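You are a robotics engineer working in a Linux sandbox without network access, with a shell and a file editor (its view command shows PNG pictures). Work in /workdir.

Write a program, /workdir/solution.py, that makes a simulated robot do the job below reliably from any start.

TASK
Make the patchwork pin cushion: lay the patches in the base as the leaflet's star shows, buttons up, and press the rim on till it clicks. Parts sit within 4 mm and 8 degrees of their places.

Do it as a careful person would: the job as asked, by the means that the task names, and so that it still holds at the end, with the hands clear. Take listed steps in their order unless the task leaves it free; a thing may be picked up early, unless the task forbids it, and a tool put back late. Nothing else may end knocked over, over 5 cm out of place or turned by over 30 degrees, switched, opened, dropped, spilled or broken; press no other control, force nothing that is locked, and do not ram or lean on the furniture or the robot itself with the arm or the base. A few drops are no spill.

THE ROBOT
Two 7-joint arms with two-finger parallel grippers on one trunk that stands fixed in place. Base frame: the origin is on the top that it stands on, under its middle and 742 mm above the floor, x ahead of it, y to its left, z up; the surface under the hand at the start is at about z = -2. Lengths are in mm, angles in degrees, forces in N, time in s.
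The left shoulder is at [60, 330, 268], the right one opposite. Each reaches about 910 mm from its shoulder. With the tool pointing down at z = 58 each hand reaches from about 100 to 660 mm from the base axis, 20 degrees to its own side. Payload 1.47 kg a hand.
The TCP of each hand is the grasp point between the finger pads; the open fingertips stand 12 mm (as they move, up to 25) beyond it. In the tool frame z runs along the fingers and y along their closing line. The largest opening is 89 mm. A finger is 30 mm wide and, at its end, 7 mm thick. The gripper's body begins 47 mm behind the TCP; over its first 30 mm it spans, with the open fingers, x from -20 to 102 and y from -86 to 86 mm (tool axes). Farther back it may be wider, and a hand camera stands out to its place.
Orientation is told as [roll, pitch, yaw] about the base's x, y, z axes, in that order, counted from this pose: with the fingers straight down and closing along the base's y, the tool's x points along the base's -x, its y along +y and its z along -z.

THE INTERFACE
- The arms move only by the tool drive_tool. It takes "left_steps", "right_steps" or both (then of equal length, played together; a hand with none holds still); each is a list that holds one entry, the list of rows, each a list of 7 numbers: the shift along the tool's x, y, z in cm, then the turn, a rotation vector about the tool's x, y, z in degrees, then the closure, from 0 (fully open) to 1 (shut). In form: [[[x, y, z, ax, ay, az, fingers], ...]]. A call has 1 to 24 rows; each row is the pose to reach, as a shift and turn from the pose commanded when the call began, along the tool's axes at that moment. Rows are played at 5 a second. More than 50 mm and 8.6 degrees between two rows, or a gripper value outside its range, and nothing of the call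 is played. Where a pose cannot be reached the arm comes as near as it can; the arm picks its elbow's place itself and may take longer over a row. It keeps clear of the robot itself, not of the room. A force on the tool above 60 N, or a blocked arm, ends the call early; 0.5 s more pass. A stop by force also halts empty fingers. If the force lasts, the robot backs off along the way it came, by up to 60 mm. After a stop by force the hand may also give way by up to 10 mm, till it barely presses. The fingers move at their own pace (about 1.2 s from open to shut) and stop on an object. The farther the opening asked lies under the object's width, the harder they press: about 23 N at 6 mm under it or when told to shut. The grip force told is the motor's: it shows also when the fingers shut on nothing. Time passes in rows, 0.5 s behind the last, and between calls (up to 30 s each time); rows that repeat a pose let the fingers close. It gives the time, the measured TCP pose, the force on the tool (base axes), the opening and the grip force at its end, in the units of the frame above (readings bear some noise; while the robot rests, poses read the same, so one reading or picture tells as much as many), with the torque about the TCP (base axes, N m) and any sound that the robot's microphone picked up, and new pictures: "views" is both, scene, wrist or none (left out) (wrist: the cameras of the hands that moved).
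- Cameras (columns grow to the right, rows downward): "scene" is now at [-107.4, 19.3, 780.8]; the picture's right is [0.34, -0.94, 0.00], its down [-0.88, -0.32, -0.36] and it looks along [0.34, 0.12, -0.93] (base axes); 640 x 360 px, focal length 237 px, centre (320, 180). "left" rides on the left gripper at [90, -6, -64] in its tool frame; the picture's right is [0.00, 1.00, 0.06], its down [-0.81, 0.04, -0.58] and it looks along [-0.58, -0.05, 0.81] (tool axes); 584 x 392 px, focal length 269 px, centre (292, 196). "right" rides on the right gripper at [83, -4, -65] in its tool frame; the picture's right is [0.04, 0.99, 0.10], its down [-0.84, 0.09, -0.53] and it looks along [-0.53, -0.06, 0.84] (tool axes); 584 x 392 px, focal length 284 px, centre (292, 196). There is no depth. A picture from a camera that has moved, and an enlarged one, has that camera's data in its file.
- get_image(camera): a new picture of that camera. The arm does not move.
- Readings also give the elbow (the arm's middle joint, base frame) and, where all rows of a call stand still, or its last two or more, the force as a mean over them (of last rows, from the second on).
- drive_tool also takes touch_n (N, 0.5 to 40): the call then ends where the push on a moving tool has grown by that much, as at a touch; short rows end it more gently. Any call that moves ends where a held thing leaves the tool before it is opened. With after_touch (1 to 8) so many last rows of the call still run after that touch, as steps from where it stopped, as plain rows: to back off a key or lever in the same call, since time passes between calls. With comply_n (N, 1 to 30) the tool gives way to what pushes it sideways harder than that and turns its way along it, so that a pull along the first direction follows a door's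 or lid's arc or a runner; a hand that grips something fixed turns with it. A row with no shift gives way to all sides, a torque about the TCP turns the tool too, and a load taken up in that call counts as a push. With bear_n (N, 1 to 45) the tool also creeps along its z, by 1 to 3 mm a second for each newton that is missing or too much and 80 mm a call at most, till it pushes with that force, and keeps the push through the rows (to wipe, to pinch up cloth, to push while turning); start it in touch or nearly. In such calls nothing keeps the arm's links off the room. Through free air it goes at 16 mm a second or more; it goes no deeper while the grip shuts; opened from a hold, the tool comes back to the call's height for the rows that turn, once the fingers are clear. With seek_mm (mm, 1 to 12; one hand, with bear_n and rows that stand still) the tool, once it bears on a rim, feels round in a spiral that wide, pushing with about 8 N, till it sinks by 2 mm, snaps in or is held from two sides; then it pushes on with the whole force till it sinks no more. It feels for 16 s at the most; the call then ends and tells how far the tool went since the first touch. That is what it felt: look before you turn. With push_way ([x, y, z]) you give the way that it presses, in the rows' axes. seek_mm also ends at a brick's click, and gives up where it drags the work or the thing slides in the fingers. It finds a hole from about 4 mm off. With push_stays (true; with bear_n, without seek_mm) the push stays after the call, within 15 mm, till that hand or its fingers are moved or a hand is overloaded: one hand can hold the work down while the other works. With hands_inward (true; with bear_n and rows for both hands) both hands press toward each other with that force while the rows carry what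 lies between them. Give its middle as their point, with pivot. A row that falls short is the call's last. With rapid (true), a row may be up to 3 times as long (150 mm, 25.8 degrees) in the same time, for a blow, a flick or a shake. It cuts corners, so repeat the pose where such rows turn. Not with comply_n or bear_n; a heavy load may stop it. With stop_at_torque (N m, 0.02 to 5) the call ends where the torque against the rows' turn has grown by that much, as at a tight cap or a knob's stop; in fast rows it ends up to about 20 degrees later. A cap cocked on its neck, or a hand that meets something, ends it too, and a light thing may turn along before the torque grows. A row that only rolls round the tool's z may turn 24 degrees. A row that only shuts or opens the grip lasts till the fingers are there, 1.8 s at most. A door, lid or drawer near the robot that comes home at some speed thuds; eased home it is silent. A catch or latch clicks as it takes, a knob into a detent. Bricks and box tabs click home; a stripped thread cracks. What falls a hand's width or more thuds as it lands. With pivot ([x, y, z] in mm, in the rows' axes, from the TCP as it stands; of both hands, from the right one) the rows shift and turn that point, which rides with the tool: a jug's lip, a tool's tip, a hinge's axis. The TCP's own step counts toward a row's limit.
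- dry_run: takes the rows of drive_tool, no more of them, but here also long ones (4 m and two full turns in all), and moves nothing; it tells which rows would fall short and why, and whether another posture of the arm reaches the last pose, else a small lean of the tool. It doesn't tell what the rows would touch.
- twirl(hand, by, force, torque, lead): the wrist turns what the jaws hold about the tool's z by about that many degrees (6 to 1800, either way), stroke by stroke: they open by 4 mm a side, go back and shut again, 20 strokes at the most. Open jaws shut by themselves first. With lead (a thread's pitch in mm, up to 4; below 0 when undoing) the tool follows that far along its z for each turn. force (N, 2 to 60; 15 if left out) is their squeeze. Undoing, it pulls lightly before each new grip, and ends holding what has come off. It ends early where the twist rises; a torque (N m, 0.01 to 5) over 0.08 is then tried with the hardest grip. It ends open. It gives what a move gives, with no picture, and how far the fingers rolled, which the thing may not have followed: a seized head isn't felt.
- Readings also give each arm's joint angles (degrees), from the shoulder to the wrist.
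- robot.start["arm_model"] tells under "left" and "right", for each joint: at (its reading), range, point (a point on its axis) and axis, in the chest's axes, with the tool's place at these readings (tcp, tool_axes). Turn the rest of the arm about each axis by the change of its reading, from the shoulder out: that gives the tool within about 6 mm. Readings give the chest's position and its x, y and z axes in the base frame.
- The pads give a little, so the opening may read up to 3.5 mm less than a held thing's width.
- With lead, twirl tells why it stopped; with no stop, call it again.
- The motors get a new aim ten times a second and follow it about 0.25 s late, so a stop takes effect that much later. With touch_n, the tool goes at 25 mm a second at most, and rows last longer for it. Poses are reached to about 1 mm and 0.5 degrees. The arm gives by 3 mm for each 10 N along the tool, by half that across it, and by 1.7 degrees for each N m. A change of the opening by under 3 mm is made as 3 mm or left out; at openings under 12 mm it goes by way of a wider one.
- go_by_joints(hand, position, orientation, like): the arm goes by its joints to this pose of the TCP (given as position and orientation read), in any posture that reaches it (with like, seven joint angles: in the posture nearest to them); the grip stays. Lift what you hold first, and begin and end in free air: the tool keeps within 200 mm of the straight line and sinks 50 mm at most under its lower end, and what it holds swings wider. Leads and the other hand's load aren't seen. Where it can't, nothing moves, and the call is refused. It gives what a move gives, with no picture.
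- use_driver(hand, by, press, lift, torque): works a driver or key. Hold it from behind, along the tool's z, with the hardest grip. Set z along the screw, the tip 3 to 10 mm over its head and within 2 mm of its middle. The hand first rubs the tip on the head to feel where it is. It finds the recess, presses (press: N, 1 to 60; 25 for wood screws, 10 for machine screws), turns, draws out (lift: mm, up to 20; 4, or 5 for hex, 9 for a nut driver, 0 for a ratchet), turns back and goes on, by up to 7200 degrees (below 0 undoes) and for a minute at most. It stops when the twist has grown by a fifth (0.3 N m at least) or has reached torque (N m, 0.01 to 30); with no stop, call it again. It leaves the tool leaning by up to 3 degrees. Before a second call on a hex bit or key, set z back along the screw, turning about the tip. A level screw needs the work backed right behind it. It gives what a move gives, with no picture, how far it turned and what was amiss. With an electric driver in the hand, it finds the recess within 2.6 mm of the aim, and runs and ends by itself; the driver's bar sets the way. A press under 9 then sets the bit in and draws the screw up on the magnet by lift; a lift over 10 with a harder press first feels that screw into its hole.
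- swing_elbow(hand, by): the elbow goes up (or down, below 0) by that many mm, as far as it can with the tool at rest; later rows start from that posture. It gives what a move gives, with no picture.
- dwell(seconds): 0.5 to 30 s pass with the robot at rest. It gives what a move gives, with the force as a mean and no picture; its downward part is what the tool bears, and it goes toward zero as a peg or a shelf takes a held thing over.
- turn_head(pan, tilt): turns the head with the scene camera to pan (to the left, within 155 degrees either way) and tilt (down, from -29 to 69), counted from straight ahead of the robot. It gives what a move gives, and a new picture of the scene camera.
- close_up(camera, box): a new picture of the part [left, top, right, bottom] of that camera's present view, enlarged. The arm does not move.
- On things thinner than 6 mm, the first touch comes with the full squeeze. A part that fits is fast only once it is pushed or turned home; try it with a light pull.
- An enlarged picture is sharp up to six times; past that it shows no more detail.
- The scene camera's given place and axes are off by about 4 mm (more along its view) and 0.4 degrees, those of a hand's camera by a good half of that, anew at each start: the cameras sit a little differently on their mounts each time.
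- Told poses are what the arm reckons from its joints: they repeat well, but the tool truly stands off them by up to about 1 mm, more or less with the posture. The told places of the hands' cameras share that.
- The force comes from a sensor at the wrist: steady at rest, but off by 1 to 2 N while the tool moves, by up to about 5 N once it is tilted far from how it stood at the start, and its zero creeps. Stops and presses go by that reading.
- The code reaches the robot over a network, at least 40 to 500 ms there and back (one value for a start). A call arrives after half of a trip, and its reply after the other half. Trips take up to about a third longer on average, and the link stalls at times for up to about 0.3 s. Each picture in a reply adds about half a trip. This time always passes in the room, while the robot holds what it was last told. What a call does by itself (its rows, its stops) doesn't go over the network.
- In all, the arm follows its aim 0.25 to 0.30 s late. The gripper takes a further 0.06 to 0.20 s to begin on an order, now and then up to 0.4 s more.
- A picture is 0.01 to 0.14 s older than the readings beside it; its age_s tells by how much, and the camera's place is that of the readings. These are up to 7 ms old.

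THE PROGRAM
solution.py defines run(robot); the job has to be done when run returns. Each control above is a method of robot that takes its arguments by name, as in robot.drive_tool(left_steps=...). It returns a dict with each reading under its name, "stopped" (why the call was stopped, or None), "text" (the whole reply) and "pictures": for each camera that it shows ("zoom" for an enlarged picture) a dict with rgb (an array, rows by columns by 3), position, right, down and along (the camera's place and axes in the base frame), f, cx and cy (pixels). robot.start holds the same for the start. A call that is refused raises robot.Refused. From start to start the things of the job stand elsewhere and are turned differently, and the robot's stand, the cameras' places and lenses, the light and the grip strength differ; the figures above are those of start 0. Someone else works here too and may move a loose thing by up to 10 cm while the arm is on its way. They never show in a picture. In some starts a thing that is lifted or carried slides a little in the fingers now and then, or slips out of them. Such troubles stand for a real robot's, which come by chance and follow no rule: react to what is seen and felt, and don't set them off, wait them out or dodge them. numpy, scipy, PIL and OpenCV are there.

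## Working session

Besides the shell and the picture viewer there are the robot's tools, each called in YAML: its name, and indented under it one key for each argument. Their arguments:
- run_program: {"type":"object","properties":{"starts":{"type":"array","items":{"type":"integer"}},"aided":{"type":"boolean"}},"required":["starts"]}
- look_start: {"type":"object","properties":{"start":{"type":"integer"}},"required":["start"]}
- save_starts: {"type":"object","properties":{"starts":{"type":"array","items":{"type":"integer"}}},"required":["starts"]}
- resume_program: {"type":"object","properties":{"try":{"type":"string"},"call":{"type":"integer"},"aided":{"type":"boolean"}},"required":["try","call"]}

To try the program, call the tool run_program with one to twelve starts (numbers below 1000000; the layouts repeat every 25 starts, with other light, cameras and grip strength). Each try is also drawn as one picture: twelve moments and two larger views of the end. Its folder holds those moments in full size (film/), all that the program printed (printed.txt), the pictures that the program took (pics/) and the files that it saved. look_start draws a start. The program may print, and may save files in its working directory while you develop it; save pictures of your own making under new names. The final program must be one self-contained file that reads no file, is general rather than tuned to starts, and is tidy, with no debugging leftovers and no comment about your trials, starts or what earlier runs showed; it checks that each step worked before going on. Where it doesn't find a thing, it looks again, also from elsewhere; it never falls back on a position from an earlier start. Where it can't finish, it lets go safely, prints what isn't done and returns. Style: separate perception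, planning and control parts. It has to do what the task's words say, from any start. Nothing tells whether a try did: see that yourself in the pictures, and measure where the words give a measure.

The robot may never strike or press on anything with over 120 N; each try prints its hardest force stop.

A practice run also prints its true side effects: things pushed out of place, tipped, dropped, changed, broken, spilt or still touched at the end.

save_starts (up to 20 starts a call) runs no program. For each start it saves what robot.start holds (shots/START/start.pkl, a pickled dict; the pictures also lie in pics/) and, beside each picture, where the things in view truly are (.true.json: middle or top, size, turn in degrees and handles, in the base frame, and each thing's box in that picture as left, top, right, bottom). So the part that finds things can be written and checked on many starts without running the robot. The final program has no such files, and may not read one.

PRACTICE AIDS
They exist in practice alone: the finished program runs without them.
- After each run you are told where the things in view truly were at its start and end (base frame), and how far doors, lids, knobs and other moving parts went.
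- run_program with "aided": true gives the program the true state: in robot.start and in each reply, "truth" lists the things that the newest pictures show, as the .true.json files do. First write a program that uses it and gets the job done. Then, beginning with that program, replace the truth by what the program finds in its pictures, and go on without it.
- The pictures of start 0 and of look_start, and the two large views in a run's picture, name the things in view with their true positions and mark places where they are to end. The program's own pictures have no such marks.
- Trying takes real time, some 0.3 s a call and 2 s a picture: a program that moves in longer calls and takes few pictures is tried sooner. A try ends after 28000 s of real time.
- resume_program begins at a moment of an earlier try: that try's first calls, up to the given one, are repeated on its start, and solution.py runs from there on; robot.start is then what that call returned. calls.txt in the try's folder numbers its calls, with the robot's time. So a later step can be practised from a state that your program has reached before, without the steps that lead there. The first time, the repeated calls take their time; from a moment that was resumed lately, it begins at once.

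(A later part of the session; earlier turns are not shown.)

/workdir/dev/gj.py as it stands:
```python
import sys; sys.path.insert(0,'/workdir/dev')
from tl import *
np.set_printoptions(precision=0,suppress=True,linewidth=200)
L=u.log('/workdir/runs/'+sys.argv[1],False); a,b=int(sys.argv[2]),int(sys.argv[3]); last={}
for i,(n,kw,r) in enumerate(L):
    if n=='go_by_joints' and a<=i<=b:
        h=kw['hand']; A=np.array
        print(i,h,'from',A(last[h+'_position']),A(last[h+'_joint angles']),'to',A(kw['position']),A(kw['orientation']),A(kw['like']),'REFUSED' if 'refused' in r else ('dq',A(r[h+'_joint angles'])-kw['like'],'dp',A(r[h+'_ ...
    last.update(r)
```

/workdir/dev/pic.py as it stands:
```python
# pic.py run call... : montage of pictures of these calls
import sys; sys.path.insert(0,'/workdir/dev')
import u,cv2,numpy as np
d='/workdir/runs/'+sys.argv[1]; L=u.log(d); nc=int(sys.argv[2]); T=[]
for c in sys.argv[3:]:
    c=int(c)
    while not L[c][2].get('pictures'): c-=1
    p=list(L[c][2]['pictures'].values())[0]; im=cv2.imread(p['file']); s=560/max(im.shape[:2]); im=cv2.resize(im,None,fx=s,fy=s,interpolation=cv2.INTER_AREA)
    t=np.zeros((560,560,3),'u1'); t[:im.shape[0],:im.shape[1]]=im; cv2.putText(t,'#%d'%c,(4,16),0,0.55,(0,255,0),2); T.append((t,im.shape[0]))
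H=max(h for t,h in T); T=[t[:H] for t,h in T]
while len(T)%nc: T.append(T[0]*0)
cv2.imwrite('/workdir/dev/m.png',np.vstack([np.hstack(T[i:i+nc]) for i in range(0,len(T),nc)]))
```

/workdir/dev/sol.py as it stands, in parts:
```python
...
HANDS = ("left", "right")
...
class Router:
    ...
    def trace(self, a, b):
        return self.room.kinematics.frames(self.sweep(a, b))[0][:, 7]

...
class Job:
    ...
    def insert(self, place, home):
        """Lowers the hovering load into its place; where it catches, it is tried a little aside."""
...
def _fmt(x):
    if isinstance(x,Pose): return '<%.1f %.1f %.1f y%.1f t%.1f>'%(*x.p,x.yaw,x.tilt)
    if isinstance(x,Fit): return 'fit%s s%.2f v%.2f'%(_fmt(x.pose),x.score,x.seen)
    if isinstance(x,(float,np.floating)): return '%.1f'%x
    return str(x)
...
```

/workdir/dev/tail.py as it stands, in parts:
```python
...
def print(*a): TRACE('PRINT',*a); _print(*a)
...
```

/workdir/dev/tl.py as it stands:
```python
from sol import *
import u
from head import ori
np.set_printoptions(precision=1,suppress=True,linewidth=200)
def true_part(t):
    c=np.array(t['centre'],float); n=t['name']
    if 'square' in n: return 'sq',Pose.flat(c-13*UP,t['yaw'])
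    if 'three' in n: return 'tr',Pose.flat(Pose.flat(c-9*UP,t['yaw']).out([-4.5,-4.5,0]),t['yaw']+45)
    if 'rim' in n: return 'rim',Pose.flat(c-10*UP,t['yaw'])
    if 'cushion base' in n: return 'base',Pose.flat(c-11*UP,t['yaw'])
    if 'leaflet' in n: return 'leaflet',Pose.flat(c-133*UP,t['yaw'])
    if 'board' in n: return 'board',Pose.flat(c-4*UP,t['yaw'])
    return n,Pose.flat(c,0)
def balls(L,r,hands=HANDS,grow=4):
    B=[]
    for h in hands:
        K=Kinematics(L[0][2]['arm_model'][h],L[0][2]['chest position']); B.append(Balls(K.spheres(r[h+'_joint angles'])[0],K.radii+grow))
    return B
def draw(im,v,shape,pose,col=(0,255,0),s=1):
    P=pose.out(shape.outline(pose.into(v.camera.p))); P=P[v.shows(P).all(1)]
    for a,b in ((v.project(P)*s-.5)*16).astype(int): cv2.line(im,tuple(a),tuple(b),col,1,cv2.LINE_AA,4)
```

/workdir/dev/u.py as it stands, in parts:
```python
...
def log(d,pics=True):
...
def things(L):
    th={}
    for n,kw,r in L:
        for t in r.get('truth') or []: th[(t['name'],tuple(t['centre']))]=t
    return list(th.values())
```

```bash
cd /workdir && cat > dev/tr.py <<'E'
# tr.py run word from to : truth of things through calls
import sys; sys.path.insert(0,'/workdir/dev')
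from tl import *
L=u.log('/workdir/runs/'+sys.argv[1],False); a,b=int(sys.argv[3]),int(sys.argv[4]); last={}
for i,(n,kw,r) in enumerate(L):
    last.update(r)
    if a<=i<=b:
        h=kw.get('hand') or ('left' if 'left_steps' in kw else 'right' if 'right_steps' in kw else kw.get('camera'))
        s=''
        if h in HANDS: s='%s %s %s o%.1f F%s T%s'%(h[0],np.array(last[h+'_position']),np.array(last[h+'_orientation']),last[h+'_opening'],np.array(last[h+'_wrist_force']),last[h+'_wrist_torque'])
        print(i,n[:8],'%.1f'%last['time'],s,[(t['centre'],t['yaw'],t.get('size'),{k:v for k,v in t.items() if k not in ('centre','yaw','size','name','box')}) for t in r.get('truth') or [] if sys.argv[2] in t['name']][:int(sys.argv[5]) if len(sys.argv)>5 else 20],(r.get('stopped') or r.get('refused') or '')[:70])
E
python dev/tr.py 022_start9 rim 818 836; python dev/pic.py 022_start9 3 818 824 825 827 832 869
```

```text
818 close_up 1775.0 l [384.5 351.5 104.5] [  0.3  -0.6 -97.3] o34.1 F[-0.4  0.1  0.6] T[-0.01, -0.06, 0.01] [([467.0, 360.0, 11.0], 82.0, [181.0, 181.0, 20.0], {'tilt': 0, 'foot_top_z': [1.0, 21.0]})] 
819 drive_to 1777.5 l [385.8 350.7  55.9] [  0.   -0.4 -97.7] o34.1 F[-0.2  0.1  1. ] T[-0.03, -0.04, 0.01] [([467.0, 360.0, 11.0], 82.0, [181.0, 181.0, 20.0], {'tilt': 0, 'foot_top_z': [1.0, 21.0]})] 
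820 drive_to 1780.7 l [386.1 350.6  37.7] [  0.   -0.4 -97.7] o34.1 F[-0.1  0.2  1.1] T[-0.04, -0.01, 0.01] [([467.0, 360.0, 11.0], 82.0, [181.0, 181.0, 20.0], {'tilt': 0, 'foot_top_z': [1.0, 21.0]})] 
821 drive_to 1782.5 l [386.2 350.6  37.8] [  0.   -0.4 -97.7] o22.0 F[-0.6  0.2  1.1] T[-0.07, -0.03, 0.0] [([468.0, 360.0, 11.0], 82.0, [181.0, 181.0, 20.0], {'tilt': 0, 'foot_top_z': [1.0, 21.0]})] 
822 drive_to 1785.2 l [386.1 351.3 105.9] [  0.   -0.4 -97.7] o22.0 F[-0.3  0.1  0.4] T[-0.02, 0.0, 0.0] [([468.0, 361.0, 79.0], 82.0, [181.0, 181.0, 20.0], {'tilt': 0, 'foot_top_z': [69.0, 89.0]})] 
823 go_by_jo 1787.9 l [452.1 107.2 107.2] [  0.1  -0.1 -96.8] o22.0 F[-0.4  0.2 -0.2] T[-0.04, -0.01, 0.0] [([534.0, 118.0, 81.0], 83.0, [181.0, 181.0, 20.0], {'tilt': 0, 'foot_top_z': [70.0, 91.0]})] 
824 close_up 1787.9 l [452.1 107.2 107.2] [  0.1  -0.1 -96.8] o22.0 F[-0.4  0.2 -0.2] T[-0.04, -0.01, 0.0] [([533.0, 118.0, 80.0], 83.0, [181.0, 181.0, 20.0], {'tilt': 0, 'foot_top_z': [70.0, 91.0]})] 
825 close_up 1787.9 l [452.1 107.2 107.2] [  0.1  -0.1 -96.8] o22.0 F[-0.4  0.2 -0.2] T[-0.04, -0.01, 0.0] [([534.0, 118.0, 80.0], 83.0, [181.0, 181.0, 20.0], {'tilt': 0, 'foot_top_z': [70.0, 91.0]})] 
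826 drive_to 1792.5 l [480.4  65.5  67.7] [ -0.1  -0.7 -97.2] o22.0 F[-0.3  0.1  0.4] T[-0.03, 0.0, 0.0] [([562.0, 75.0, 41.0], 83.0, [181.0, 181.0, 20.0], {'tilt': 0, 'foot_top_z': [31.0, 51.0]})] 
827 close_up 1792.5 l [480.4  65.5  67.7] [ -0.1  -0.7 -97.2] o22.0 F[-0.3  0.1  0.4] T[-0.03, 0.0, 0.0] [([562.0, 76.0, 41.0], 83.0, [181.0, 181.0, 20.0], {'tilt': 0, 'foot_top_z': [31.0, 51.0]})] 
828 drive_to 1794.6 l [480.6  64.3  63.7] [ -0.1  -0.7 -97.2] o22.0 F[-0.3  0.1  0.3] T[-0.02, 0.0, 0.01] [([562.0, 74.0, 37.0], 83.0, [181.0, 181.0, 20.0], {'tilt': 0, 'foot_top_z': [27.0, 47.0]})] 
829 drive_to 1796.7 l [481.   64.   59.9] [ -0.1  -0.4 -97.2] o22.0 F[-0.9  0.2  1.5] T[0.07, -0.14, 0.04] [([562.0, 74.0, 33.0], 83.0, [181.0, 181.0, 20.0], {'tilt': 0, 'foot_top_z': [23.0, 43.0]})] stopped in row 6 (left hand): the force on the tool changed by as much
830 drive_to 1798.0 l [480.7  64.   65. ] [ -0.1  -0.7 -97.2] o22.0 F[-0.5  0.1  0.1] T[-0.02, -0.04, 0.0] [([562.0, 74.0, 38.0], 83.0, [181.0, 181.0, 20.0], {'tilt': 0, 'foot_top_z': [28.0, 49.0]})] 
831 drive_to 1799.6 l [480.7  66.1  65.6] [ -0.1  -1.2 -97.2] o22.0 F[-0.4  0.2 -0.1] T[-0.04, -0.02, 0.0] [([562.0, 76.0, 39.0], 83.0, [181.0, 181.0, 20.0], {'tilt': 1, 'foot_top_z': [28.0, 50.0]})] 
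832 close_up 1799.6 l [480.7  66.1  65.6] [ -0.1  -1.2 -97.2] o22.0 F[-0.4  0.2 -0.1] T[-0.04, -0.02, 0.0] [([562.0, 76.0, 39.0], 83.0, [181.0, 181.0, 20.0], {'tilt': 1, 'foot_top_z': [28.0, 50.0]})] 
833 drive_to 1801.6 l [480.5  66.2  63.5] [ -0.1  -1.2 -97.2] o22.0 F[-0.5  0.2  0. ] T[-0.04, -0.04, 0.0] [([562.0, 76.0, 37.0], 83.0, [181.0, 181.0, 20.0], {'tilt': 1, 'foot_top_z': [26.0, 48.0]})] 
834 drive_to 1803.5 l [480.9  65.8  60.8] [ -0.1  -1.  -97.2] o22.0 F[-0.6  0.3  1. ] T[0.11, -0.03, 0.02] [([562.0, 76.0, 34.0], 83.0, [181.0, 181.0, 20.0], {'tilt': 1, 'foot_top_z': [23.0, 45.0]})] stopped in row 5 (left hand): the force on the tool changed by as much
835 drive_to 1804.8 l [480.5  65.8  65.7] [ -0.1  -1.  -97.2] o22.0 F[-0.3 -0.1 -0.1] T[0.0, 0.0, 0.0] [([562.0, 76.0, 39.0], 83.0, [181.0, 181.0, 20.0], {'tilt': 1, 'foot_top_z': [28.0, 50.0]})] 
836 drive_to 1806.5 l [480.5  62.5  65.5] [ -0.1  -1.  -97.3] o22.0 F[-0.4  0.1  0.2] T[-0.03, -0.01, 0.0] [([562.0, 72.0, 38.0], 83.0, [181.0, 181.0, 20.0], {'tilt': 1, 'foot_top_z': [28.0, 49.0]})] 
```

View /workdir/dev/m.png

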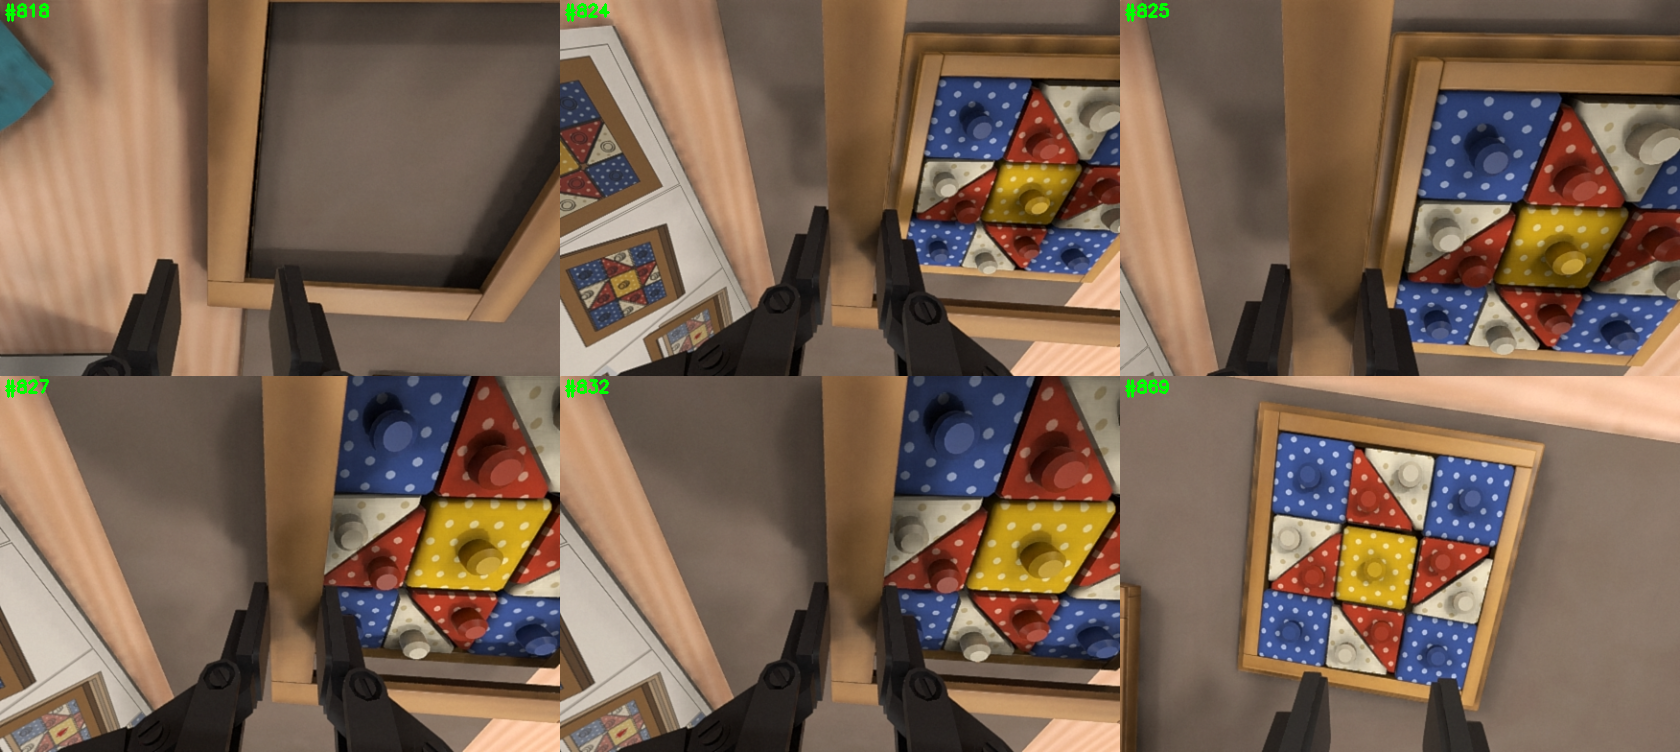

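```bash
cd /workdir && grep -v "plainly\|laid" runs/022_start15/trace.txt | grep -B8 -A12 -m1 "STOP" | cut -c1-190; python dev/tr.py 022_start15 zzz 255 286 | cut -c1-200
```

```text
#105 192s base fit<521.9 -266.8 2.2 y10.7 t0.0> s0.77 v0.46 <0.1 -0.0 0.2 y0.0 t0.0>
#107 198s lower <0.6 0.3 0.3 y-0.2 t0.2> [-0.3 -0.9  0.7]
#108 200s slid <0.1 -0.1 1.0 y0.1 t0.3> [-0.2 -0.1 -0.4]
#111 203s base fit<521.9 -266.9 2.0 y10.7 t0.0> s0.76 v0.41 <-0.1 -0.1 -0.2 y-0.0 t0.0>
#113 210s levels fit<740.3 -349.3 -6.0 y108.6 t0.0> s0.63 v1.00 fit<738.2 -344.5 2.0 y109.2 t0.0> s0.49 v1.00
#113 210s inspect red <728.5 -357.2 3.0 y108.4 t0.0> fit<740.3 -349.3 -6.0 y108.6 t0.0> s0.63 v1.00
#115 215s pick touch True 0.3 0.0
#117 218s gripped 10.8 21.9 <740.6 -349.2 -6.0 y108.6 t0.0>
#118 218s STOP drive_tool stopped in row 1 (right hand): the held thing left the tool; the commanded pose is now the measured one
#118 218s PRINT Setback: stopped in row 1 (right hand): the held thing left the tool; the commanded pose is now the measured one
#125 232s lower <-0.9 -0.4 3.5 y0.1 t0.1> [-0.2 -1.5  1.2]
#129 236s levels fit<741.1 -348.5 -6.0 y93.1 t0.0> s0.62 v1.00 fit<740.9 -344.1 2.0 y90.7 t0.0> s0.45 v1.00
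#129 236s inspect red <740.7 -350.2 -2.5 y90.1 t0.1> fit<741.1 -348.5 -6.0 y93.1 t0.0> s0.62 v1.00
#131 242s pick touch True 0.4 0.0
#133 244s gripped 12.0 0.7 <741.4 -348.4 -6.0 y93.1 t0.0>
#136 250s load fit<556.8 -251.3 70.3 y-34.1 t0.3> s0.49 v0.70 <-0.2 -1.1 0.0 y0.1 t0.0>
#137 250s base fit<522.0 -267.3 2.0 y10.8 t0.0> s0.66 v0.56 <-0.0 -0.4 -0.0 y0.1 t0.0>
#139 253s load fit<559.8 -252.2 32.0 y-33.8 t0.2> s0.49 v0.70 <-0.1 -0.2 0.0 y0.2 t0.0>
#140 253s base fit<521.9 -267.2 2.4 y10.7 t0.0> s0.67 v0.53 <-0.1 0.2 0.4 y-0.1 t0.0>
#142 259s lower <0.6 0.1 -0.5 y-0.0 t0.2> [-0.2  0.   0.9]
#143 261s slid <-0.7 0.3 -0.5 y-0.0 t0.2> [-0.2  0.4  0. ]
255 drive_to 438.9 r [ 523.7 -321.9   70.9] [   0.2    0.1 -124.1] o12.4 F[0.5 0.2 0.3] T[-0.03, 0.08, 0.01] [] 
256 drive_to 442.9 r [ 524.3 -322.3   51.8] [   0.1    0.  -124.1] o12.4 F[ 0.4 -0.1  0.7] T[0.02, 0.08, 0.0] [] stopped in row 15 (right hand): the force on the tool changed by as mu
257 drive_to 444.3 r [ 522.4 -325.8   52.3] [   0.1    0.1 -123.6] o12.9 F[ 0.1  0.9 -0.1] T[-0.02, 0.07, 0.01] [] 
258 drive_to 445.5 r [ 522.5 -325.8   52.3] [   0.1    0.1 -123.6] o22.3 F[0.1 0.2 0.1] T[-0.02, 0.02, 0.01] [] 
259 drive_to 447.4 r [ 522.5 -325.8  120.9] [   0.1    0.1 -123.6] o22.3 F[ 0.1  0.2 -0.1] T[-0.02, 0.02, 0.01] [] 
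260 close_up 447.4 r [ 522.5 -325.8  120.9] [   0.1    0.1 -123.6] o22.3 F[ 0.1  0.2 -0.1] T[-0.02, 0.02, 0.01] [] 
261 go_by_jo 452.1 r [ 418.7 -688.1  310. ] [   6.4    9.6 -168.7] o22.3 F[0.1 0.1 0.2] T[0.0, 0.02, 0.01] [] 
262 go_by_jo 455.1 r [  35.1 -848.5  319.8] [ -9.1  13.6 143.5] o22.3 F[0.2 0.3 0.6] T[-0.03, 0.05, -0.01] [] 
263 go_by_jo 458.0 l [382.9 701.3 398.7] [   6.1   14.5 -169.2] o23.7 F[-0.1 -0.1  0.1] T[0.01, 0.0, 0.0] [] 
264 go_by_jo 460.5 l [556.9 373.5 318.6] [ 11.9   8.8 144.4] o23.7 F[ 0.3 -0.1  0.6] T[0.02, 0.02, -0.02] [] 
265 go_by_jo 463.9 l [549.5 149.9 115.4] [ 0.  41.8 53.1] o23.7 F[-0.3 -0.3  0.5] T[0.06, -0.06, 0.0] [] 
266 close_up 463.9 l [549.5 149.9 115.4] [ 0.  41.8 53.1] o23.7 F[-0.3 -0.3  0.5] T[0.06, -0.06, 0.0] [] 
267 go_by_jo 466.0 l [686.9 160.2 324.2] [-21.5   7.4  48.5] o23.7 F[ 0.1 -0.6  0.1] T[0.08, 0.03, 0.0] [] 
268 go_by_jo 467.6 l [395.3 -88.  233. ] [-0.1 19.9 -2.7] o23.7 F[-0.1 -0.4  0.5] T[0.05, -0.02, -0.01] [] 
269 close_up 467.6 l [395.3 -88.  233. ] [-0.1 19.9 -2.7] o23.7 F[-0.1 -0.4  0.5] T[0.05, -0.02, -0.01] [] 
270 go_by_jo 470.3 l [626.1  10.5 211.1] [-12.7  30.3  39.5] o23.7 F[-0.3  0.   0.2] T[0.0, -0.05, 0.01] [] 
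271 go_by_jo 471.5 l [605.2  74.  181.9] [-0.2 45.2 51.7] o23.7 F[-0.4 -0.1  0.7] T[0.05, -0.1, 0.02] [] 
272 close_up 471.5 l [605.2  74.  181.9] [-0.2 45.2 51.7] o23.7 F[-0.4 -0.1  0.7] T[0.05, -0.1, 0.02] [] 
273 go_by_jo 474.2 l [610.3 132.4 216.9] [-0.1 20.3 58.1] o23.7 F[-0.2  0.1  0.2] T[0.0, -0.04, 0.0] [] 
274 close_up 474.2 l [610.3 132.4 216.9] [-0.1 20.3 58.1] o23.7 F[-0.2  0.1  0.2] T[0.0, -0.04, 0.0] [] 
275 go_by_jo 477.7 l [504.  625.  413.3] [-12.7   3.3 116.6] o23.7 F[ 0.2 -0.3  0.2] T[0.02, 0.05, 0.0] [] 
276 go_by_jo 479.7 l [ 33.7 848.2 319.8] [   0.    16.5 -178.7] o23.7 F[-0.1 -0.1  0.1] T[0.01, -0.01, 0.0] [] 
277 turn_hea 481.0  [] 
278 close_up 481.0  [] 
279 close_up 481.0  [] 
280 close_up 481.0  [] 
281 close_up 481.0  [] 
282 close_up 481.0  [] 
283 close_up 481.0  [] 
284 close_up 481.0  [] 
285 close_up 481.0  [] 
286 close_up 481.0  [] 
```

```bash
cd /workdir && for s in 4 8 9 13; do echo == $s; grep -v "plainly\|laid\|levels" runs/022_start$s/trace.txt | grep -B2 "fell short\|refused" | cut -c1-190; done; grep -B3 "blocked" runs/022_start7/trace.txt | cut -c1-200
```

```text
== 4
#250 450s slid <0.1 -0.4 0.1 y-0.2 t0.3> [ 0.2  0.3 -0.1]
#253 453s base fit<296.4 55.1 -0.1 y10.5 t0.0> s0.65 v0.34 <-0.5 0.1 -0.1 y-0.1 t0.0>
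#255 456s visit failed go_by_joints was refused: it found no way there; nothing moved [ 31.1 -30.9 -24.5 164.1 162.7 -45.8 -62.2]
#256 456s visit failed go_by_joints was refused: it found no way there; nothing moved [ 58.6 -42.7 -40.2 166.8 147.  -53.3 -51.2]
#259 461s inspect cream <191.4 -343.9 3.0 y-95.8 t0.0> fit<194.0 -342.9 -8.1 y-95.3 t0.0> s0.54 v1.00
#261 465s PRINT Setback: the right arm fell short
#263 467s visit failed go_by_joints was refused: it found no way there; nothing moved [ 77.  -55.5 -50.8 170.3 133.6 -61.9 -16.2]
#264 467s visit failed go_by_joints was refused: it found no way there; nothing moved [ 77.  -55.5 -50.8 170.3 133.6 -61.9 -31.2]
#266 469s inspect cream <194.0 -342.9 -8.1 y-95.3 t0.0> fit<194.2 -343.2 -8.1 y-95.7 t0.0> s0.53 v1.00
#268 474s PRINT Setback: the right arm fell short
== 8
#65 130s base fit<267.1 55.4 -0.5 y7.4 t0.0> s0.61 v0.71 <-0.2 0.1 -0.3 y-0.0 t0.0>
#71 146s inspect blue <165.3 365.5 3.0 y5.0 t0.0> fit<165.0 364.3 -0.5 y3.6 t0.0> s0.59 v1.00
#73 152s PRINT Setback: the left arm fell short
--
#78 163s pick touch True -0.2 12.0
#80 166s gripped 13.6 18.7 <164.7 365.0 -0.5 y3.2 t0.0>
#82 169s visit failed go_by_joints was refused: it found no way there; nothing moved [127.7  25.  -85.9 132.5  42.6  59.8  37. ]
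#84 171s visit failed go_by_joints was refused: it found no way there; nothing moved [  5.4 -28.7  62.4 155.3  47.3  35.1 141.5]
#86 173s visit failed go_by_joints was refused: it found no way there; nothing moved [ 147.1   43.3  -92.8  139.1   43.4   49.4 -133.8]
#88 175s visit failed go_by_joints was refused: it found no way there; nothing moved [ 155.7   35.  -101.9  142.1   53.    63.8   40.7]
#90 178s visit failed go_by_joints was refused: it found no way there; nothing moved [149.8  34.6 -99.8 145.2  59.   44.8 119.3]
#91 180s PRINT Setback: go_by_joints was refused: it found no way there; nothing moved
#93 181s visit failed go_by_joints was refused: it found no way there; nothing moved [-47.7 -24.8  46.9 157.7  43.5  46.   69.6]
#95 183s visit failed go_by_joints was refused: it found no way there; nothing moved [  99.8   40.  -101.2  143.8   44.1   68.5  -19.1]
#98 188s visit failed go_by_joints was refused: it found no way there; nothing moved [103.8  48.2 -99.9 144.2  44.3  67.9 -60.3]
#100 190s visit failed go_by_joints was refused: it found no way there; nothing moved [ 114.3   49.  -102.7  150.4   43.8   58.   -99.9]
#102 192s visit failed go_by_joints was refused: it found no way there; nothing moved [ 108.9   29.  -112.   149.2   43.4   59.6   24.3]
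#103 194s PRINT Setback: go_by_joints was refused: it found no way there; nothing moved
#105 196s visit failed go_by_joints was refused: it found no way there; nothing moved [  4.  -18.2  -6.9 160.1  16.4  36.3  89.6]
#107 198s visit failed go_by_joints was refused: it found no way there; nothing moved [ -7.6 -11.6   5.  151.8  15.4  47.2  46.3]
#109 200s visit failed go_by_joints was refused: it found no way there; nothing moved [ 124.2   30.5 -112.   152.6   23.3   47.6  -83.9]
#111 203s visit failed go_by_joints was refused: it found no way there; nothing moved [ 131.5   37.6 -115.1  159.9   35.7   39.9 -135.7]
#113 205s visit failed go_by_joints was refused: it found no way there; nothing moved [ -3.2 -23.3   5.6 166.7  17.3  26.7 137.7]
#114 207s PRINT Setback: go_by_joints was refused: it found no way there; nothing moved
#116 208s visit failed go_by_joints was refused: it found no way there; nothing moved [-22.8 -19.   21.5 159.1  30.   39.7  79.6]
--
#146 266s base fit<265.3 55.3 -0.4 y7.6 t0.0> s0.75 v0.53 <-0.4 -0.1 -0.2 y-0.0 t0.0>
#153 283s inspect blue <33.3 -210.6 3.0 y36.2 t0.0> fit<33.7 -214.0 -8.4 y36.1 t0.0> s0.61 v1.00
#155 288s PRINT Setback: the right arm fell short
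#159 295s inspect blue <33.7 -214.0 -8.4 y36.1 t0.0> fit<33.6 -213.8 -8.4 y36.0 t0.0> s0.62 v1.00
#161 300s PRINT Setback: the right arm fell short
== 9
#96 200s base fit<563.0 78.8 1.2 y82.6 t0.0> s0.71 v0.60 <0.3 -0.3 -0.3 y0.0 t0.0>
#101 211s inspect blue <884.0 305.8 3.0 y49.1 t0.0> fit<901.1 314.0 -6.8 y49.2 t0.0> s0.71 v1.00
#103 219s PRINT Setback: the left arm fell short
== 13
#80 131s base fit<577.7 -22.3 6.9 y84.0 t0.0> s0.58 v0.64 <-0.2 0.0 -0.1 y-0.1 t0.0>
#85 141s inspect blue <883.9 202.3 3.0 y66.4 t0.0> fit<890.0 205.5 -1.1 y66.7 t0.0> s0.68 v1.00
#87 148s PRINT Setback: the left arm fell short
#1423 2732s survey <252.8 -58.4 -3.0 y86.8 t0.0> <251.1 -58.3 1.4 y87.0 t0.0> ['red', 'rim']
#1425 2757s look_out [230. 690.  15.] 14 ['red', 'rim']
#1425 2757s look_out [ 800. -720.   15.] 0 ['red', 'rim']
#1428 2766s STOP go_by_joints stopped (right hand): the arm was blocked; the commanded pose is now the measured one
#1428 2766s visit failed stopped (right hand): the arm was blocked; the commanded pose is now the measured one [ 137.6  -38.8    0.   150.3   16.    81.4 -131.6]
--
#1673 3341s look_out [140. 300.  15.] 5 ['red', 'rim']
#1677 3352s look_out [ 560. -720.   15.] 5 ['red', 'rim']
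#1681 3360s look_out [-160. -120.   15.] 17 ['red', 'rim']
#1682 3363s STOP go_by_joints stopped (right hand): the arm was blocked (arm near the robot's body); the commanded pose is now the measured one
#1682 3363s PRINT Setback: stopped (right hand): the arm was blocked (arm near the robot's body); the commanded pose is now the measured one
```

```bash
cd /workdir && cat > /tmp/s.py <<'E'
import sys,glob; sys.path.insert(0,'dev')
from tl import *
import re
np.set_printoptions(precision=0)
for d in sorted(glob.glob('runs/%s*'%sys.argv[1])):
    L=u.log(d,False); last={}
    for i,(n,kw,r) in enumerate(L):
        h=kw.get('hand') or ('left' if 'left_steps' in kw else 'right')
        A=np.array
        if n=='drive_tool' and 'out of reach' in r.get('text','') or 'blocked' in (r.get('stopped') or ''):
            print(d[5:],i,n,h,A(last[h+'_position']),A(last[h+'_orientation']),A(last[h+'_joint angles']),'->',A(r[h+'_position']),A(r[h+'_joint angles']),A(kw.get('like',[])),A(r[h+'_wrist_force']))
            print('     ',[l[:260] for l in r['text'].split('\n') if 'reach' in l or 'blocked' in l])
        last.update(r)
E
python /tmp/s.py 022; python dev/gj.py 022_start8 66 125 | cut -c1-250;  python dev/gj.py 022_start4 254 275 | cut -c1-250
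```

```text
022_start13 87 drive_tool left [878. 206.  62.] [  0.  30. 172.] [ 9. 72.  0. 44.  0. 35.  0.] -> [887. 206.  42.] [ 9. 83. -0. 26.  0. 41.  0.] [] [1. 0. 2.]
      ['left hand out of reach, approached as far as the arm can: row 14 (row 14: the arm is stretched; short by 3.0 mm and 0.0 degrees)']
022_start4 261 drive_tool right [ 195. -348.   53.] [  0. -12. 100.] [ 59. -31. -69. 164. 150. -36. -80.] -> [ 195. -347.   51.] [ 59. -31. -70. 164. 150. -36. -80.] [] [-0.  0.  0.]
      ["right hand out of reach, approached as far as the arm can: row 4 (row 4: the arm would meet the robot's body; short by 5.0 mm and 0.0 degrees)"]
022_start4 268 drive_tool right [ 194. -348.   52.] [  0. -12.  99.] [ 68. -52. -70. 169. 128. -49. -51.] -> [ 195. -348.   51.] [ 68. -52. -71. 169. 128. -49. -51.] [] [-0.  0.  0.]
      ["right hand out of reach, approached as far as the arm can: row 4 (row 4: the arm would meet the robot's body; short by 5.0 mm and 0.0 degrees)"]
022_start7 1428 go_by_joints left [213. 209. 244.] [ 18. -46. 130.] [ 77. -16. -42. 131.   0. 109.  -2.] -> [ 89. 140. 235.] [ 95. -26. -27. 140.   6.  99. -44.] [ 138.  -39.    0.  150.   16.   81. -132.] [-3. -1.  1.]
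      ['stopped (right hand): the arm was blocked; the commanded pose is now the measured one']
022_start7 1682 go_by_joints right [-205. -130.  232.] [   0.   20. -173.] [ 99. -21.  47. 130.   1.  80. 135.] -> [-176. -114.  249.] [ 97. -23.  44. 129.  -1.  83. 134.] [ 80. -37.   8. 119.  -1.  89. 123.] [-0. -1. -1.]
      ["stopped (right hand): the arm was blocked (arm near the robot's body); the commanded pose is now the measured one"]
022_start8 73 drive_tool left [170. 365.  60.] [   0.  -12. -176.] [  75.  -32.  -71.  165.  142.  -47. -135.] -> [167. 365.  48.] [  78.  -30.  -75.  166.  140.  -43. -134.] [] [ 0. -0. -0.]
      ["left hand out of reach, approached as far as the arm can: row 10 (row 10: the arm would meet the robot's body; short by 4.0 mm and 0.0 degrees)"]
022_start8 155 drive_tool right [  46. -209.   54.] [-0. 30. 21.] [ 121.   28.  -74.  161. -134.  -54.  -22.] -> [  44. -210.   49.] [ 119.   28.  -73.  162. -132.  -54.  -23.] [] [0. 0. 0.]
      ["right hand out of reach, approached as far as the arm can: row 6 (row 6: the arm would meet the robot's body; short by 4.0 mm and 0.0 degrees)"]
022_start8 161 drive_tool right [  47. -209.   54.] [ 0. 30. 21.] [  99.   15.  -51.  159. -146.  -46.   -5.] -> [  44. -210.   49.] [  99.   16.  -50.  159. -144.  -45.   -7.] [] [0. 0. 0.]
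      ["right hand out of reach, approached as far as the arm can: row 6 (row 6: the arm would meet the robot's body; short by 4.0 mm and 0.0 degrees)"]
022_start9 103 drive_tool left [888. 313.  57.] [   0.   30. -176.] [ -0.  73.   5.  42. -12.  36.  12.] -> [896. 314.  38.] [ 1. 86.  3. 22. -8. 43.  9.] [] [-0.  0. -0.]
      ['left hand out of reach, approached as far as the arm can: row 13 (row 13: the arm is stretched; short by 4.0 mm and 0.0 degrees)']
66 right from [213.  98. 122.] [  56.   13.   10.  118.    9.   60. -141.] to [ 551. -418.  321.] [  8.   3. -77.] [  41.   -2.  -52.  105.    5.   70. -116.] ('dq', array([-12.,   1.,  12.,  -0.,   1.,   0.,  -1.]), 'dp', array([-1., -2.,  1.]), 3.9
67 right from [ 551. -420.  322.] [  28.   -2.  -41.  105.    6.   70. -116.] to [  35. -849.  320.] [  0.  16. 179.] [  25.  -18. -115.   92.    0.   80.  -90.] ('dq', array([-3., -2.,  4.,  0., -2.,  0.,  2.]), 'dp', array([ 1., -0., -0.]), 3.4)
68 left from [ 35. 849. 320.] [  22.  -20. -111.   92.   -3.   80.  -84.] to [439. 741. 329.] [-11.  53. 158.] [ 35. -21. -88. 115.  38.  46. -96.] ('dq', array([-0., -2.,  1.,  0., -2., -1.,  1.]), 'dp', array([-1.,  0., -0.]), 2.9)
69 left from [438. 742. 328.] [ 35. -23. -88. 116.  36.  45. -95.] to [551. 494. 240.] [  5.  57. 174.] [  48.  -23.  -66.  139.   78.   11. -108.] ('dq', array([-1.,  1.,  0., -0.,  1.,  1., -1.]), 'dp', array([-0.,  1., -0.]), 2.8)
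70 left from [551. 496. 240.] [  47.  -22.  -66.  139.   79.   12. -109.] to [181. 367. 114.] [  -0.  -12. -175.] [  65.  -38.  -59.  160.  148.  -59. -138.] ('dq', array([ 1., -1., -1., -0., -1., -0.,  1.]), 'dp', array([ 0., -0., -0.]), 3.3)
75 left from [167. 364. 107.] [  64.  -40.  -57.  163.  147.  -59. -136.] to [180. 369. 110.] [   0.  -12. -161.] [  68.  -47.  -62.  161.  143.  -63. -120.] ('dq', array([ 0., -0., -0., -0., -0., -0.,  0.]), 'dp', array([ 1.,  0., -0.]), 2.4)
82 left from [179. 370. 111.] [  68.  -47.  -62.  161.  142.  -63. -119.] to [372.  98.  97.] [  31.   13. -167.] [ 97. -14. -53. 156.  95.  -3. -43.] REFUSED
84 left from [179. 370. 110.] [  68.  -47.  -62.  161.  142.  -63. -119.] to [445. 209. 305.] [  59.   -6. -107.] [ 37. -38.   0. 158.  95. -14.  11.] REFUSED
86 left from [179. 370. 110.] [  68.  -47.  -62.  161.  142.  -63. -119.] to [448. 111. 120.] [-24.  25. 101.] [ 109.   -2.  -66.  147.   92.   -7. -126.] REFUSED
88 left from [179. 370. 110.] [  68.  -47.  -62.  161.  142.  -63. -119.] to [429.  30. 140.] [  42.   -1. -146.] [111.  -4. -67. 142. 105.   6. -26.] REFUSED
90 left from [179. 370. 110.] [  68.  -47.  -62.  161.  142.  -63. -119.] to [441.  97. 131.] [ 31. -20. -98.] [112.  -5. -69. 143. 112.  -7.  15.] REFUSED
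93 left from [179. 370. 110.] [  68.  -47.  -62.  161.  142.  -63. -119.] to [457. 415. 269.] [  54.   18. -100.] [ 10. -36.  -8. 159.  93.  -9. -25.] REFUSED
95 left from [179. 370. 110.] [  68.  -47.  -62.  161.  142.  -63. -119.] to [543. 119. 205.] [  39.   35. -170.] [107. -16. -79. 135.  93.   2. -73.] REFUSED
97 left from [179. 370. 110.] [  68.  -47.  -62.  161.  142.  -63. -119.] to [590. 258. 287.] [  12.   51. -171.] [  82.   -8.  -59.  124.  114.  -19. -101.] ('dq', array([ 3., -0., -3., -1.,  1., -1., -1.]), 'dp', array([ 0., -0.,  1.]), 2.3)
98 left from [591. 258. 288.] [  85.   -9.  -61.  123.  115.  -20. -102.] to [ 517. -262.  414.] [-28.  62.  87.] [ 96.  31. -55.  87.  86.  24. -83.] REFUSED
100 left from [590. 258. 287.] [  85.   -8.  -61.  123.  115.  -20. -102.] to [437.   7. 151.] [-18.  31. 102.] [134.  17. -88. 141.  82.  14. -99.] REFUSED
102 left from [590. 258. 287.] [  85.   -8.  -61.  123.  115.  -20. -102.] to [445.   6. 158.] [  31.   21. -176.] [133.   8. -90. 140.  77.  14. -27.] REFUSED
105 left from [590. 258. 287.] [  85.   -8.  -61.  123.  115.  -20. -102.] to [540. 252. 228.] [  47.   11. -125.] [ 49. -16. -32. 147.  70.  -0.  -6.] REFUSED
107 left from [590. 258. 287.] [  85.   -8.  -61.  123.  115.  -20. -102.] to [555. 233. 255.] [  38.   35. -150.] [ 45. -15. -26. 144.  68.  -1. -34.] REFUSED
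109 left from [590. 258. 287.] [  85.   -8.  -61.  123.  115.  -20. -102.] to [498.   6. 186.] [-22.  33. 105.] [106.   8. -63. 136.  58.   4. -80.] REFUSED
111 left from [590. 258. 287.] [  85.   -8.  -61.  123.  115.  -20. -102.] to [480. -12. 190.] [-29.  28.  82.] [ 112.    6.  -68.  135.   66.    8. -108.] REFUSED
113 left from [590. 258. 287.] [  85.   -8.  -61.  123.  115.  -20. -102.] to [542. 267. 234.] [  47.   -9. -106.] [ 41. -17. -27. 147.  69.   3.  21.] REFUSED
116 left from [590. 258. 287.] [  85.   -8.  -61.  123.  115.  -20. -102.] to [540. 264. 230.] [  48.    2. -118.] [ 32. -15. -20. 146.  77.   7.  -3.] REFUSED
118 left from [590. 258. 287.] [  85.   -8.  -61.  123.  115.  -20. -102.] to [635. 100. 331.] [  25.   59. -175.] [ 81.   7. -53. 113. 114.  -2. -93.] ('dq', array([-1., -0.,  1.,  0., -0.,  0.,  0.]), 'dp', array([ 0.,  1., -1.]), 2.8)
119 left from [636. 101. 330.] [ 80.   7. -52. 113. 114.  -2. -93.] to [680. 147. 357.] [  34.   57. -175.] [ 92.  25. -87. 113. 100.  35. -70.] ('dq', array([-1., -2.,  2., -0., -2., -2., -0.]), 'dp', array([-0., -0., -0.]), 1.8)
120 left from [680. 147. 357.] [ 91.  22. -85. 113.  99.  34. -71.] to [593. 260. 329.] [  26.   36. -172.] [  98.   43. -115.  125.   82.   65.  -47.] ('dq', array([ 0., -0., -0., -0., -0., -1.,  0.]), 'dp', array([0., 0., 0.]), 1.8)
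121 left from [594. 260. 329.] [  98.   43. -115.  125.   82.   64.  -47.] to [380. 313.  99.] [   0.  -12. -165.] [  92.   69. -101.  141.   61.   90.  -33.] ('dq', array([ 1., -3.,  0.,  0., -1., -2.,  1.]), 'dp', array([-0.,  0., -0.]), 1.6)
254 right from [238.  54. 119.] [ 63.   1.   2. 136.   0.  44. 100.] to [ 472. -123.  208.] [-44.  -9. 118.] [ 47. -15. -11. 150.  81.  -1.  19.] ('dq', array([-0., -0.,  0.,  0., -1.,  0.,  1.]), 'dp', array([ 0., -1., -0.]), 3.4)
255 right from [ 472. -124.  207.] [ 47. -15. -11. 150.  80.  -1.  20.] to [ 191. -344.  111.] [ 0. -0. 84.] [ 31. -31. -25. 164. 163. -46. -62.] REFUSED
256 right from [ 472. -124.  207.] [ 47. -15. -11. 150.  80.  -1.  20.] to [ 191. -344.  111.] [ 0. -0. 99.] [ 59. -43. -40. 167. 147. -53. -51.] REFUSED
257 right from [ 472. -124.  207.] [ 47. -15. -11. 150.  80.  -1.  20.] to [ 410. -368.  167.] [-35.   5.  94.] [ 46. -28. -32. 155. 117. -26. -31.] ('dq', array([ 0., -0., -0.,  0., -0., -0.,  0.]), 'dp', array([-0., -0., -0.]), 2.6)
258 right from [ 410. -368.  167.] [ 46. -28. -32. 156. 117. -26. -31.] to [ 194. -359.  114.] [  0. -12.  99.] [ 45. -41. -54. 161. 154. -52. -82.] ('dq', array([ 1., -1., -1.,  0., -1., -0.,  1.]), 'dp', array([-0., -0., -0.]), 1.9)
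263 right from [ 194. -347.  106.] [ 48. -40. -53. 162. 155. -49. -80.] to [ 194. -343.  100.] [-0. -0. 85.] [ 77. -55. -51. 170. 134. -62. -16.] REFUSED
264 right from [ 194. -347.  106.] [ 48. -40. -53. 162. 155. -49. -80.] to [ 194. -343.  100.] [ -0.   0. 100.] [ 77. -55. -51. 170. 134. -62. -31.] REFUSED
265 right from [ 194. -347.  106.] [ 48. -40. -53. 162. 155. -49. -80.] to [ 197. -358.  103.] [ -0. -12. 100.] [ 63. -61. -61. 165. 136. -62. -55.] ('dq', array([-1.,  1.,  0., -0.,  1.,  1., -1.]), 'dp', array([ 0.,  0., -0.]), 2.2)
270 right from [ 195. -348.  107.] [ 63. -59. -58. 165. 139. -60. -54.] to [ 217. -379.  107.] [21.  3.  4.] [ 60. -49. -75. 152. 147. -57.  12.] ('dq', array([-1.,  1.,  0., -0.,  1.,  0., -1.]), 'dp', array([-1., -1.,  0.]), 2.6)
271 right from [ 216. -379.  108.] [ 59. -49. -75. 152. 148. -57.  11.] to [ 201. -385.  104.] [ -0.  30. -81.] [ 56. -46. -86. 149. 155. -57.  77.] ('dq', array([ 0.,  1., -0., -0.,  1.,  0., -1.]), 'dp', array([-0., -0., -0.]), 2.3)
```

```bash
cd /workdir && grep "^#26[0-9]\|^#27\|^#286" runs/022_start15/trace.txt | cut -c1-200 | head -14; python dev/pic.py 022_start15 3 266 272 274 | head
```

```text
#260 447s base fit<523.2 -266.5 2.1 y10.8 t0.0> s0.71 v0.37 <0.2 0.0 -0.4 y0.1 t0.0>
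#260 447s plainly fit<522.7 -326.4 12.1 y56.0 t0.0> s0.64 v1.00 fit<520.5 -329.5 6.7 y55.9 t0.9> s0.75 v1.00
#260 447s laid cream fit<522.7 -326.4 12.1 y56.0 t0.0> s0.64 v1.00 fit<522.7 -326.4 12.1 y56.0 t0.0> s0.64 v1.00 [-1.8 -0.8  0. ] <-0.0 0.9 -0.0 y-0.1 t0.0> 1.0
#266 464s levels
#266 464s inspect cream <509.8 96.2 3.0 y98.3 t0.0> fit<509.8 96.2 3.0 y98.3 t0.0> s0.00 v0.00
#266 464s PRINT Setback: a cream patch is not where it was seen
#269 468s look_out [350. -90.  15.] 33 ['cream']
#272 472s look_out [530. -30.  15.] 19 ['cream']
#274 474s look_out [590.  90.  15.] 9 ['cream']
#286 481s survey <351.5 -12.5 -6.8 y8.9 t0.0> <354.6 -12.2 -12.8 y9.0 t0.0> []
#286 481s PRINT Setback: the place is out of reach
#286 481s PRINT Setback: the place is out of reach
#286 481s PRINT Setback: the place is out of reach
#286 481s PRINT Setback: the place is out of reach
```

View /workdir/dev/m.png

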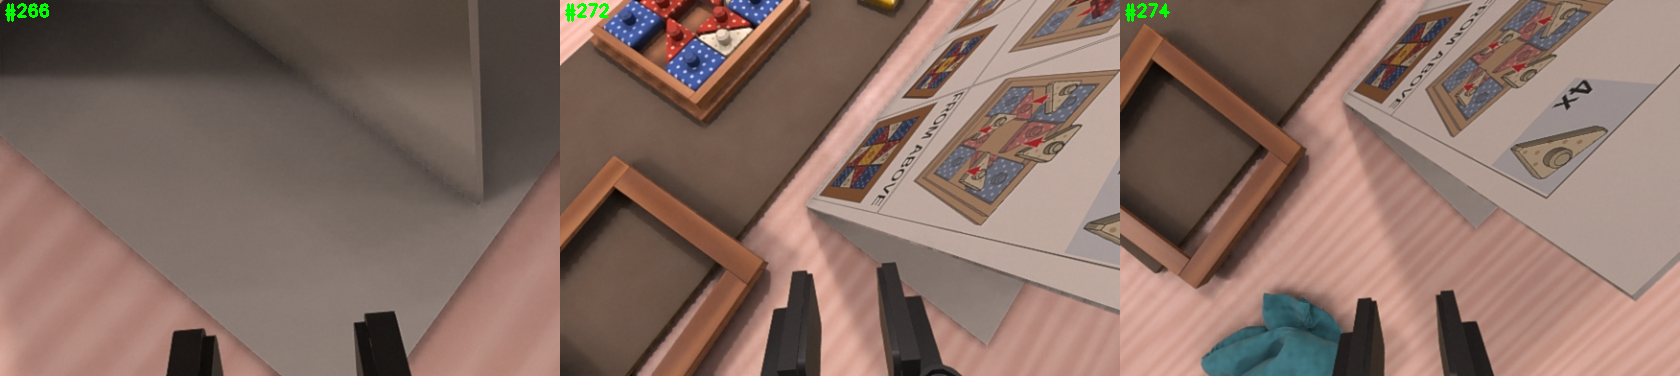

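```bash
cd /workdir && cat > /tmp/s2.py <<'E'
import sys,glob; sys.path.insert(0,'dev')
from tl import *
import sol
for d in sorted(glob.glob('runs/%s*'%sys.argv[1])):
    L=u.log(d,False)
    lf=[true_part(t)[1] for t in u.things(L[:20]) if 'leaflet' in t['name']][0]
    print(d,sol._fmt(lf))
    for l in [l for l in open(d+'/trace.txt') if 'survey' in l][:3]: print('   ',l.strip())
E
python /tmp/s2.py 022; python dev/pic.py 022_start15 3 277 278 285 | head; ls shots | head -70 | tr '\n' ' '; cat dev/t8.py | head -50
```

```text
runs/022_start1 <660.0 19.0 -8.0 y-72.0 t0.0>
    #15 12s survey <666.5 14.7 0.1 y-73.5 t0.0> <667.4 14.6 -0.8 y-73.2 t0.0> ['blue', 'cream']
runs/022_start10 <647.0 93.0 -6.0 y-92.0 t0.0>
    #16 15s survey <643.7 100.4 -0.2 y-91.2 t0.0> <643.7 100.5 -0.1 y-91.3 t0.0> []
runs/022_start11 <357.0 74.0 -7.0 y27.0 t0.0>
    #15 11s survey <351.1 70.6 -4.2 y26.7 t0.0> <350.5 69.7 -2.8 y26.7 t0.0> ['blue', 'red']
    #448 701s survey <352.5 70.7 -8.7 y26.8 t0.0> <352.3 69.7 -9.2 y26.8 t0.0> []
runs/022_start12 <264.0 -44.0 -3.0 y90.0 t0.0>
    #16 16s survey <260.5 -45.7 -0.3 y90.2 t0.0> <258.4 -45.9 5.9 y89.9 t0.0> ['cream', 'rim']
    #35 60s survey <260.4 -46.2 0.1 y90.1 t0.0> <258.4 -45.9 6.2 y89.9 t0.0> ['rim']
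    #246 458s survey <260.6 -46.1 -0.5 y89.9 t0.0> <258.4 -45.9 6.1 y89.9 t0.0> ['cream', 'rim']
runs/022_start13 <255.0 -57.0 -2.0 y85.0 t0.0>
    #16 14s survey <255.3 -55.8 -4.6 y84.9 t0.0> <253.6 -56.7 0.2 y84.9 t0.0> []
    #631 903s survey <254.2 -56.2 -2.2 y84.7 t0.0> <253.4 -56.7 0.4 y84.8 t0.0> ['red']
    #653 948s survey <254.8 -56.2 -3.2 y84.9 t0.0> <253.5 -56.7 0.3 y84.8 t0.0> ['red']
runs/022_start15 <352.0 35.0 -6.0 y9.0 t0.0>
    #15 13s survey <351.4 -12.5 -4.2 y8.8 t0.0> <354.4 -12.0 -12.1 y8.9 t0.0> ['blue', 'red']
    #286 481s survey <351.5 -12.5 -6.8 y8.9 t0.0> <354.6 -12.2 -12.8 y9.0 t0.0> []
runs/022_start2 <249.0 -12.0 -7.0 y82.0 t0.0>
    #16 13s survey <246.0 -17.8 -4.3 y81.7 t0.0> <245.8 -17.5 -3.8 y81.8 t0.0> []
runs/022_start4 <620.0 186.0 -8.0 y-84.0 t0.0>
    #16 14s survey <616.7 181.0 0.9 y-83.8 t0.0> <618.6 181.2 -0.9 y-84.0 t0.0> []
runs/022_start6 <225.0 4.0 -6.0 y77.0 t0.0>
    #16 13s survey <225.2 1.0 -3.1 y76.7 t0.0> <224.6 0.1 -1.2 y76.9 t0.0> ['rim']
    #34 49s survey <225.5 1.0 -3.4 y76.7 t0.0> <224.6 0.1 -1.3 y76.9 t0.0> ['rim']
    #340 511s survey <225.4 1.1 -3.9 y76.9 t0.0> <224.6 0.1 -1.3 y76.9 t0.0> ['rim']
runs/022_start7 <240.0 -73.0 -2.0 y85.0 t0.0>
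    #16 15s survey <246.2 -71.0 -3.2 y84.2 t0.0> <244.7 -71.1 1.4 y84.6 t0.0> ['rim']
    #34 58s survey <246.3 -71.3 -3.0 y84.3 t0.0> <244.6 -71.1 1.4 y84.6 t0.0> ['rim']
    #344 629s survey <246.2 -71.6 -2.6 y84.3 t0.0> <244.6 -71.1 1.5 y84.6 t0.0> ['rim']
runs/022_start8 <569.0 194.0 -9.0 y-79.0 t0.0>
    #16 16s survey <590.0 195.7 -4.2 y-82.2 t0.0> <614.3 207.6 -7.3 y-82.9 t0.0> ['blue']
runs/022_start9 <213.0 -3.0 -7.0 y89.0 t0.0>
    #15 13s survey <215.1 -5.9 -5.7 y88.6 t0.0> <216.0 -4.9 -7.4 y88.9 t0.0> ['rim']
    #33 58s survey <214.9 -5.9 -5.4 y88.8 t0.0> <216.1 -4.8 -7.6 y88.9 t0.0> ['rim']
    #420 787s survey <215.9 -8.2 -8.2 y88.9 t0.0> <216.0 -7.6 -7.6 y89.0 t0.0> ['rim']
0 1 10 11 12 13 14 15 16 17 18 19 2 20 21 22 23 24 25 26 27 28 29 3 30 31 32 33 34 35 36 37 38 39 4 40 41 42 43 44 45 46 47 48 49 5 50 51 52 53 54 55 56 57 58 59 6 60 61 62 63 64 7 8 9 from tl import *
L=u.log('../runs/010_start0'); ims=[]
for n,kw,r in L:
    if 'right' in r.get('pictures',{}) and len(ims)<12:
        v=View.of(r['pictures']['right']); T=Pose(np.array(r.get('right_position',[0,0,0])),ori(r.get('right_orientation',[0,0,0])))
        if 'right_opening' not in r: continue
        v=replace(v,camera=v.camera.moved(-T.R@[-2.41,-.67,-.44]))
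        x,y=np.meshgrid(np.arange(584)+.5,np.arange(392)+.5); P=v.camera.out(np.stack([(x-v.centre[0])/v.f,(y-v.centre[1])/v.f,x*0+1],-1)*500)
        m=hidden(P,v.camera.p,finger_bulk(T,r['right_opening'])); im=v.rgb.copy(); im[m,1]+=60; ims.append(im)
u.save('m.png',np.hstack([ims[0],ims[2],ims[4]]))
```

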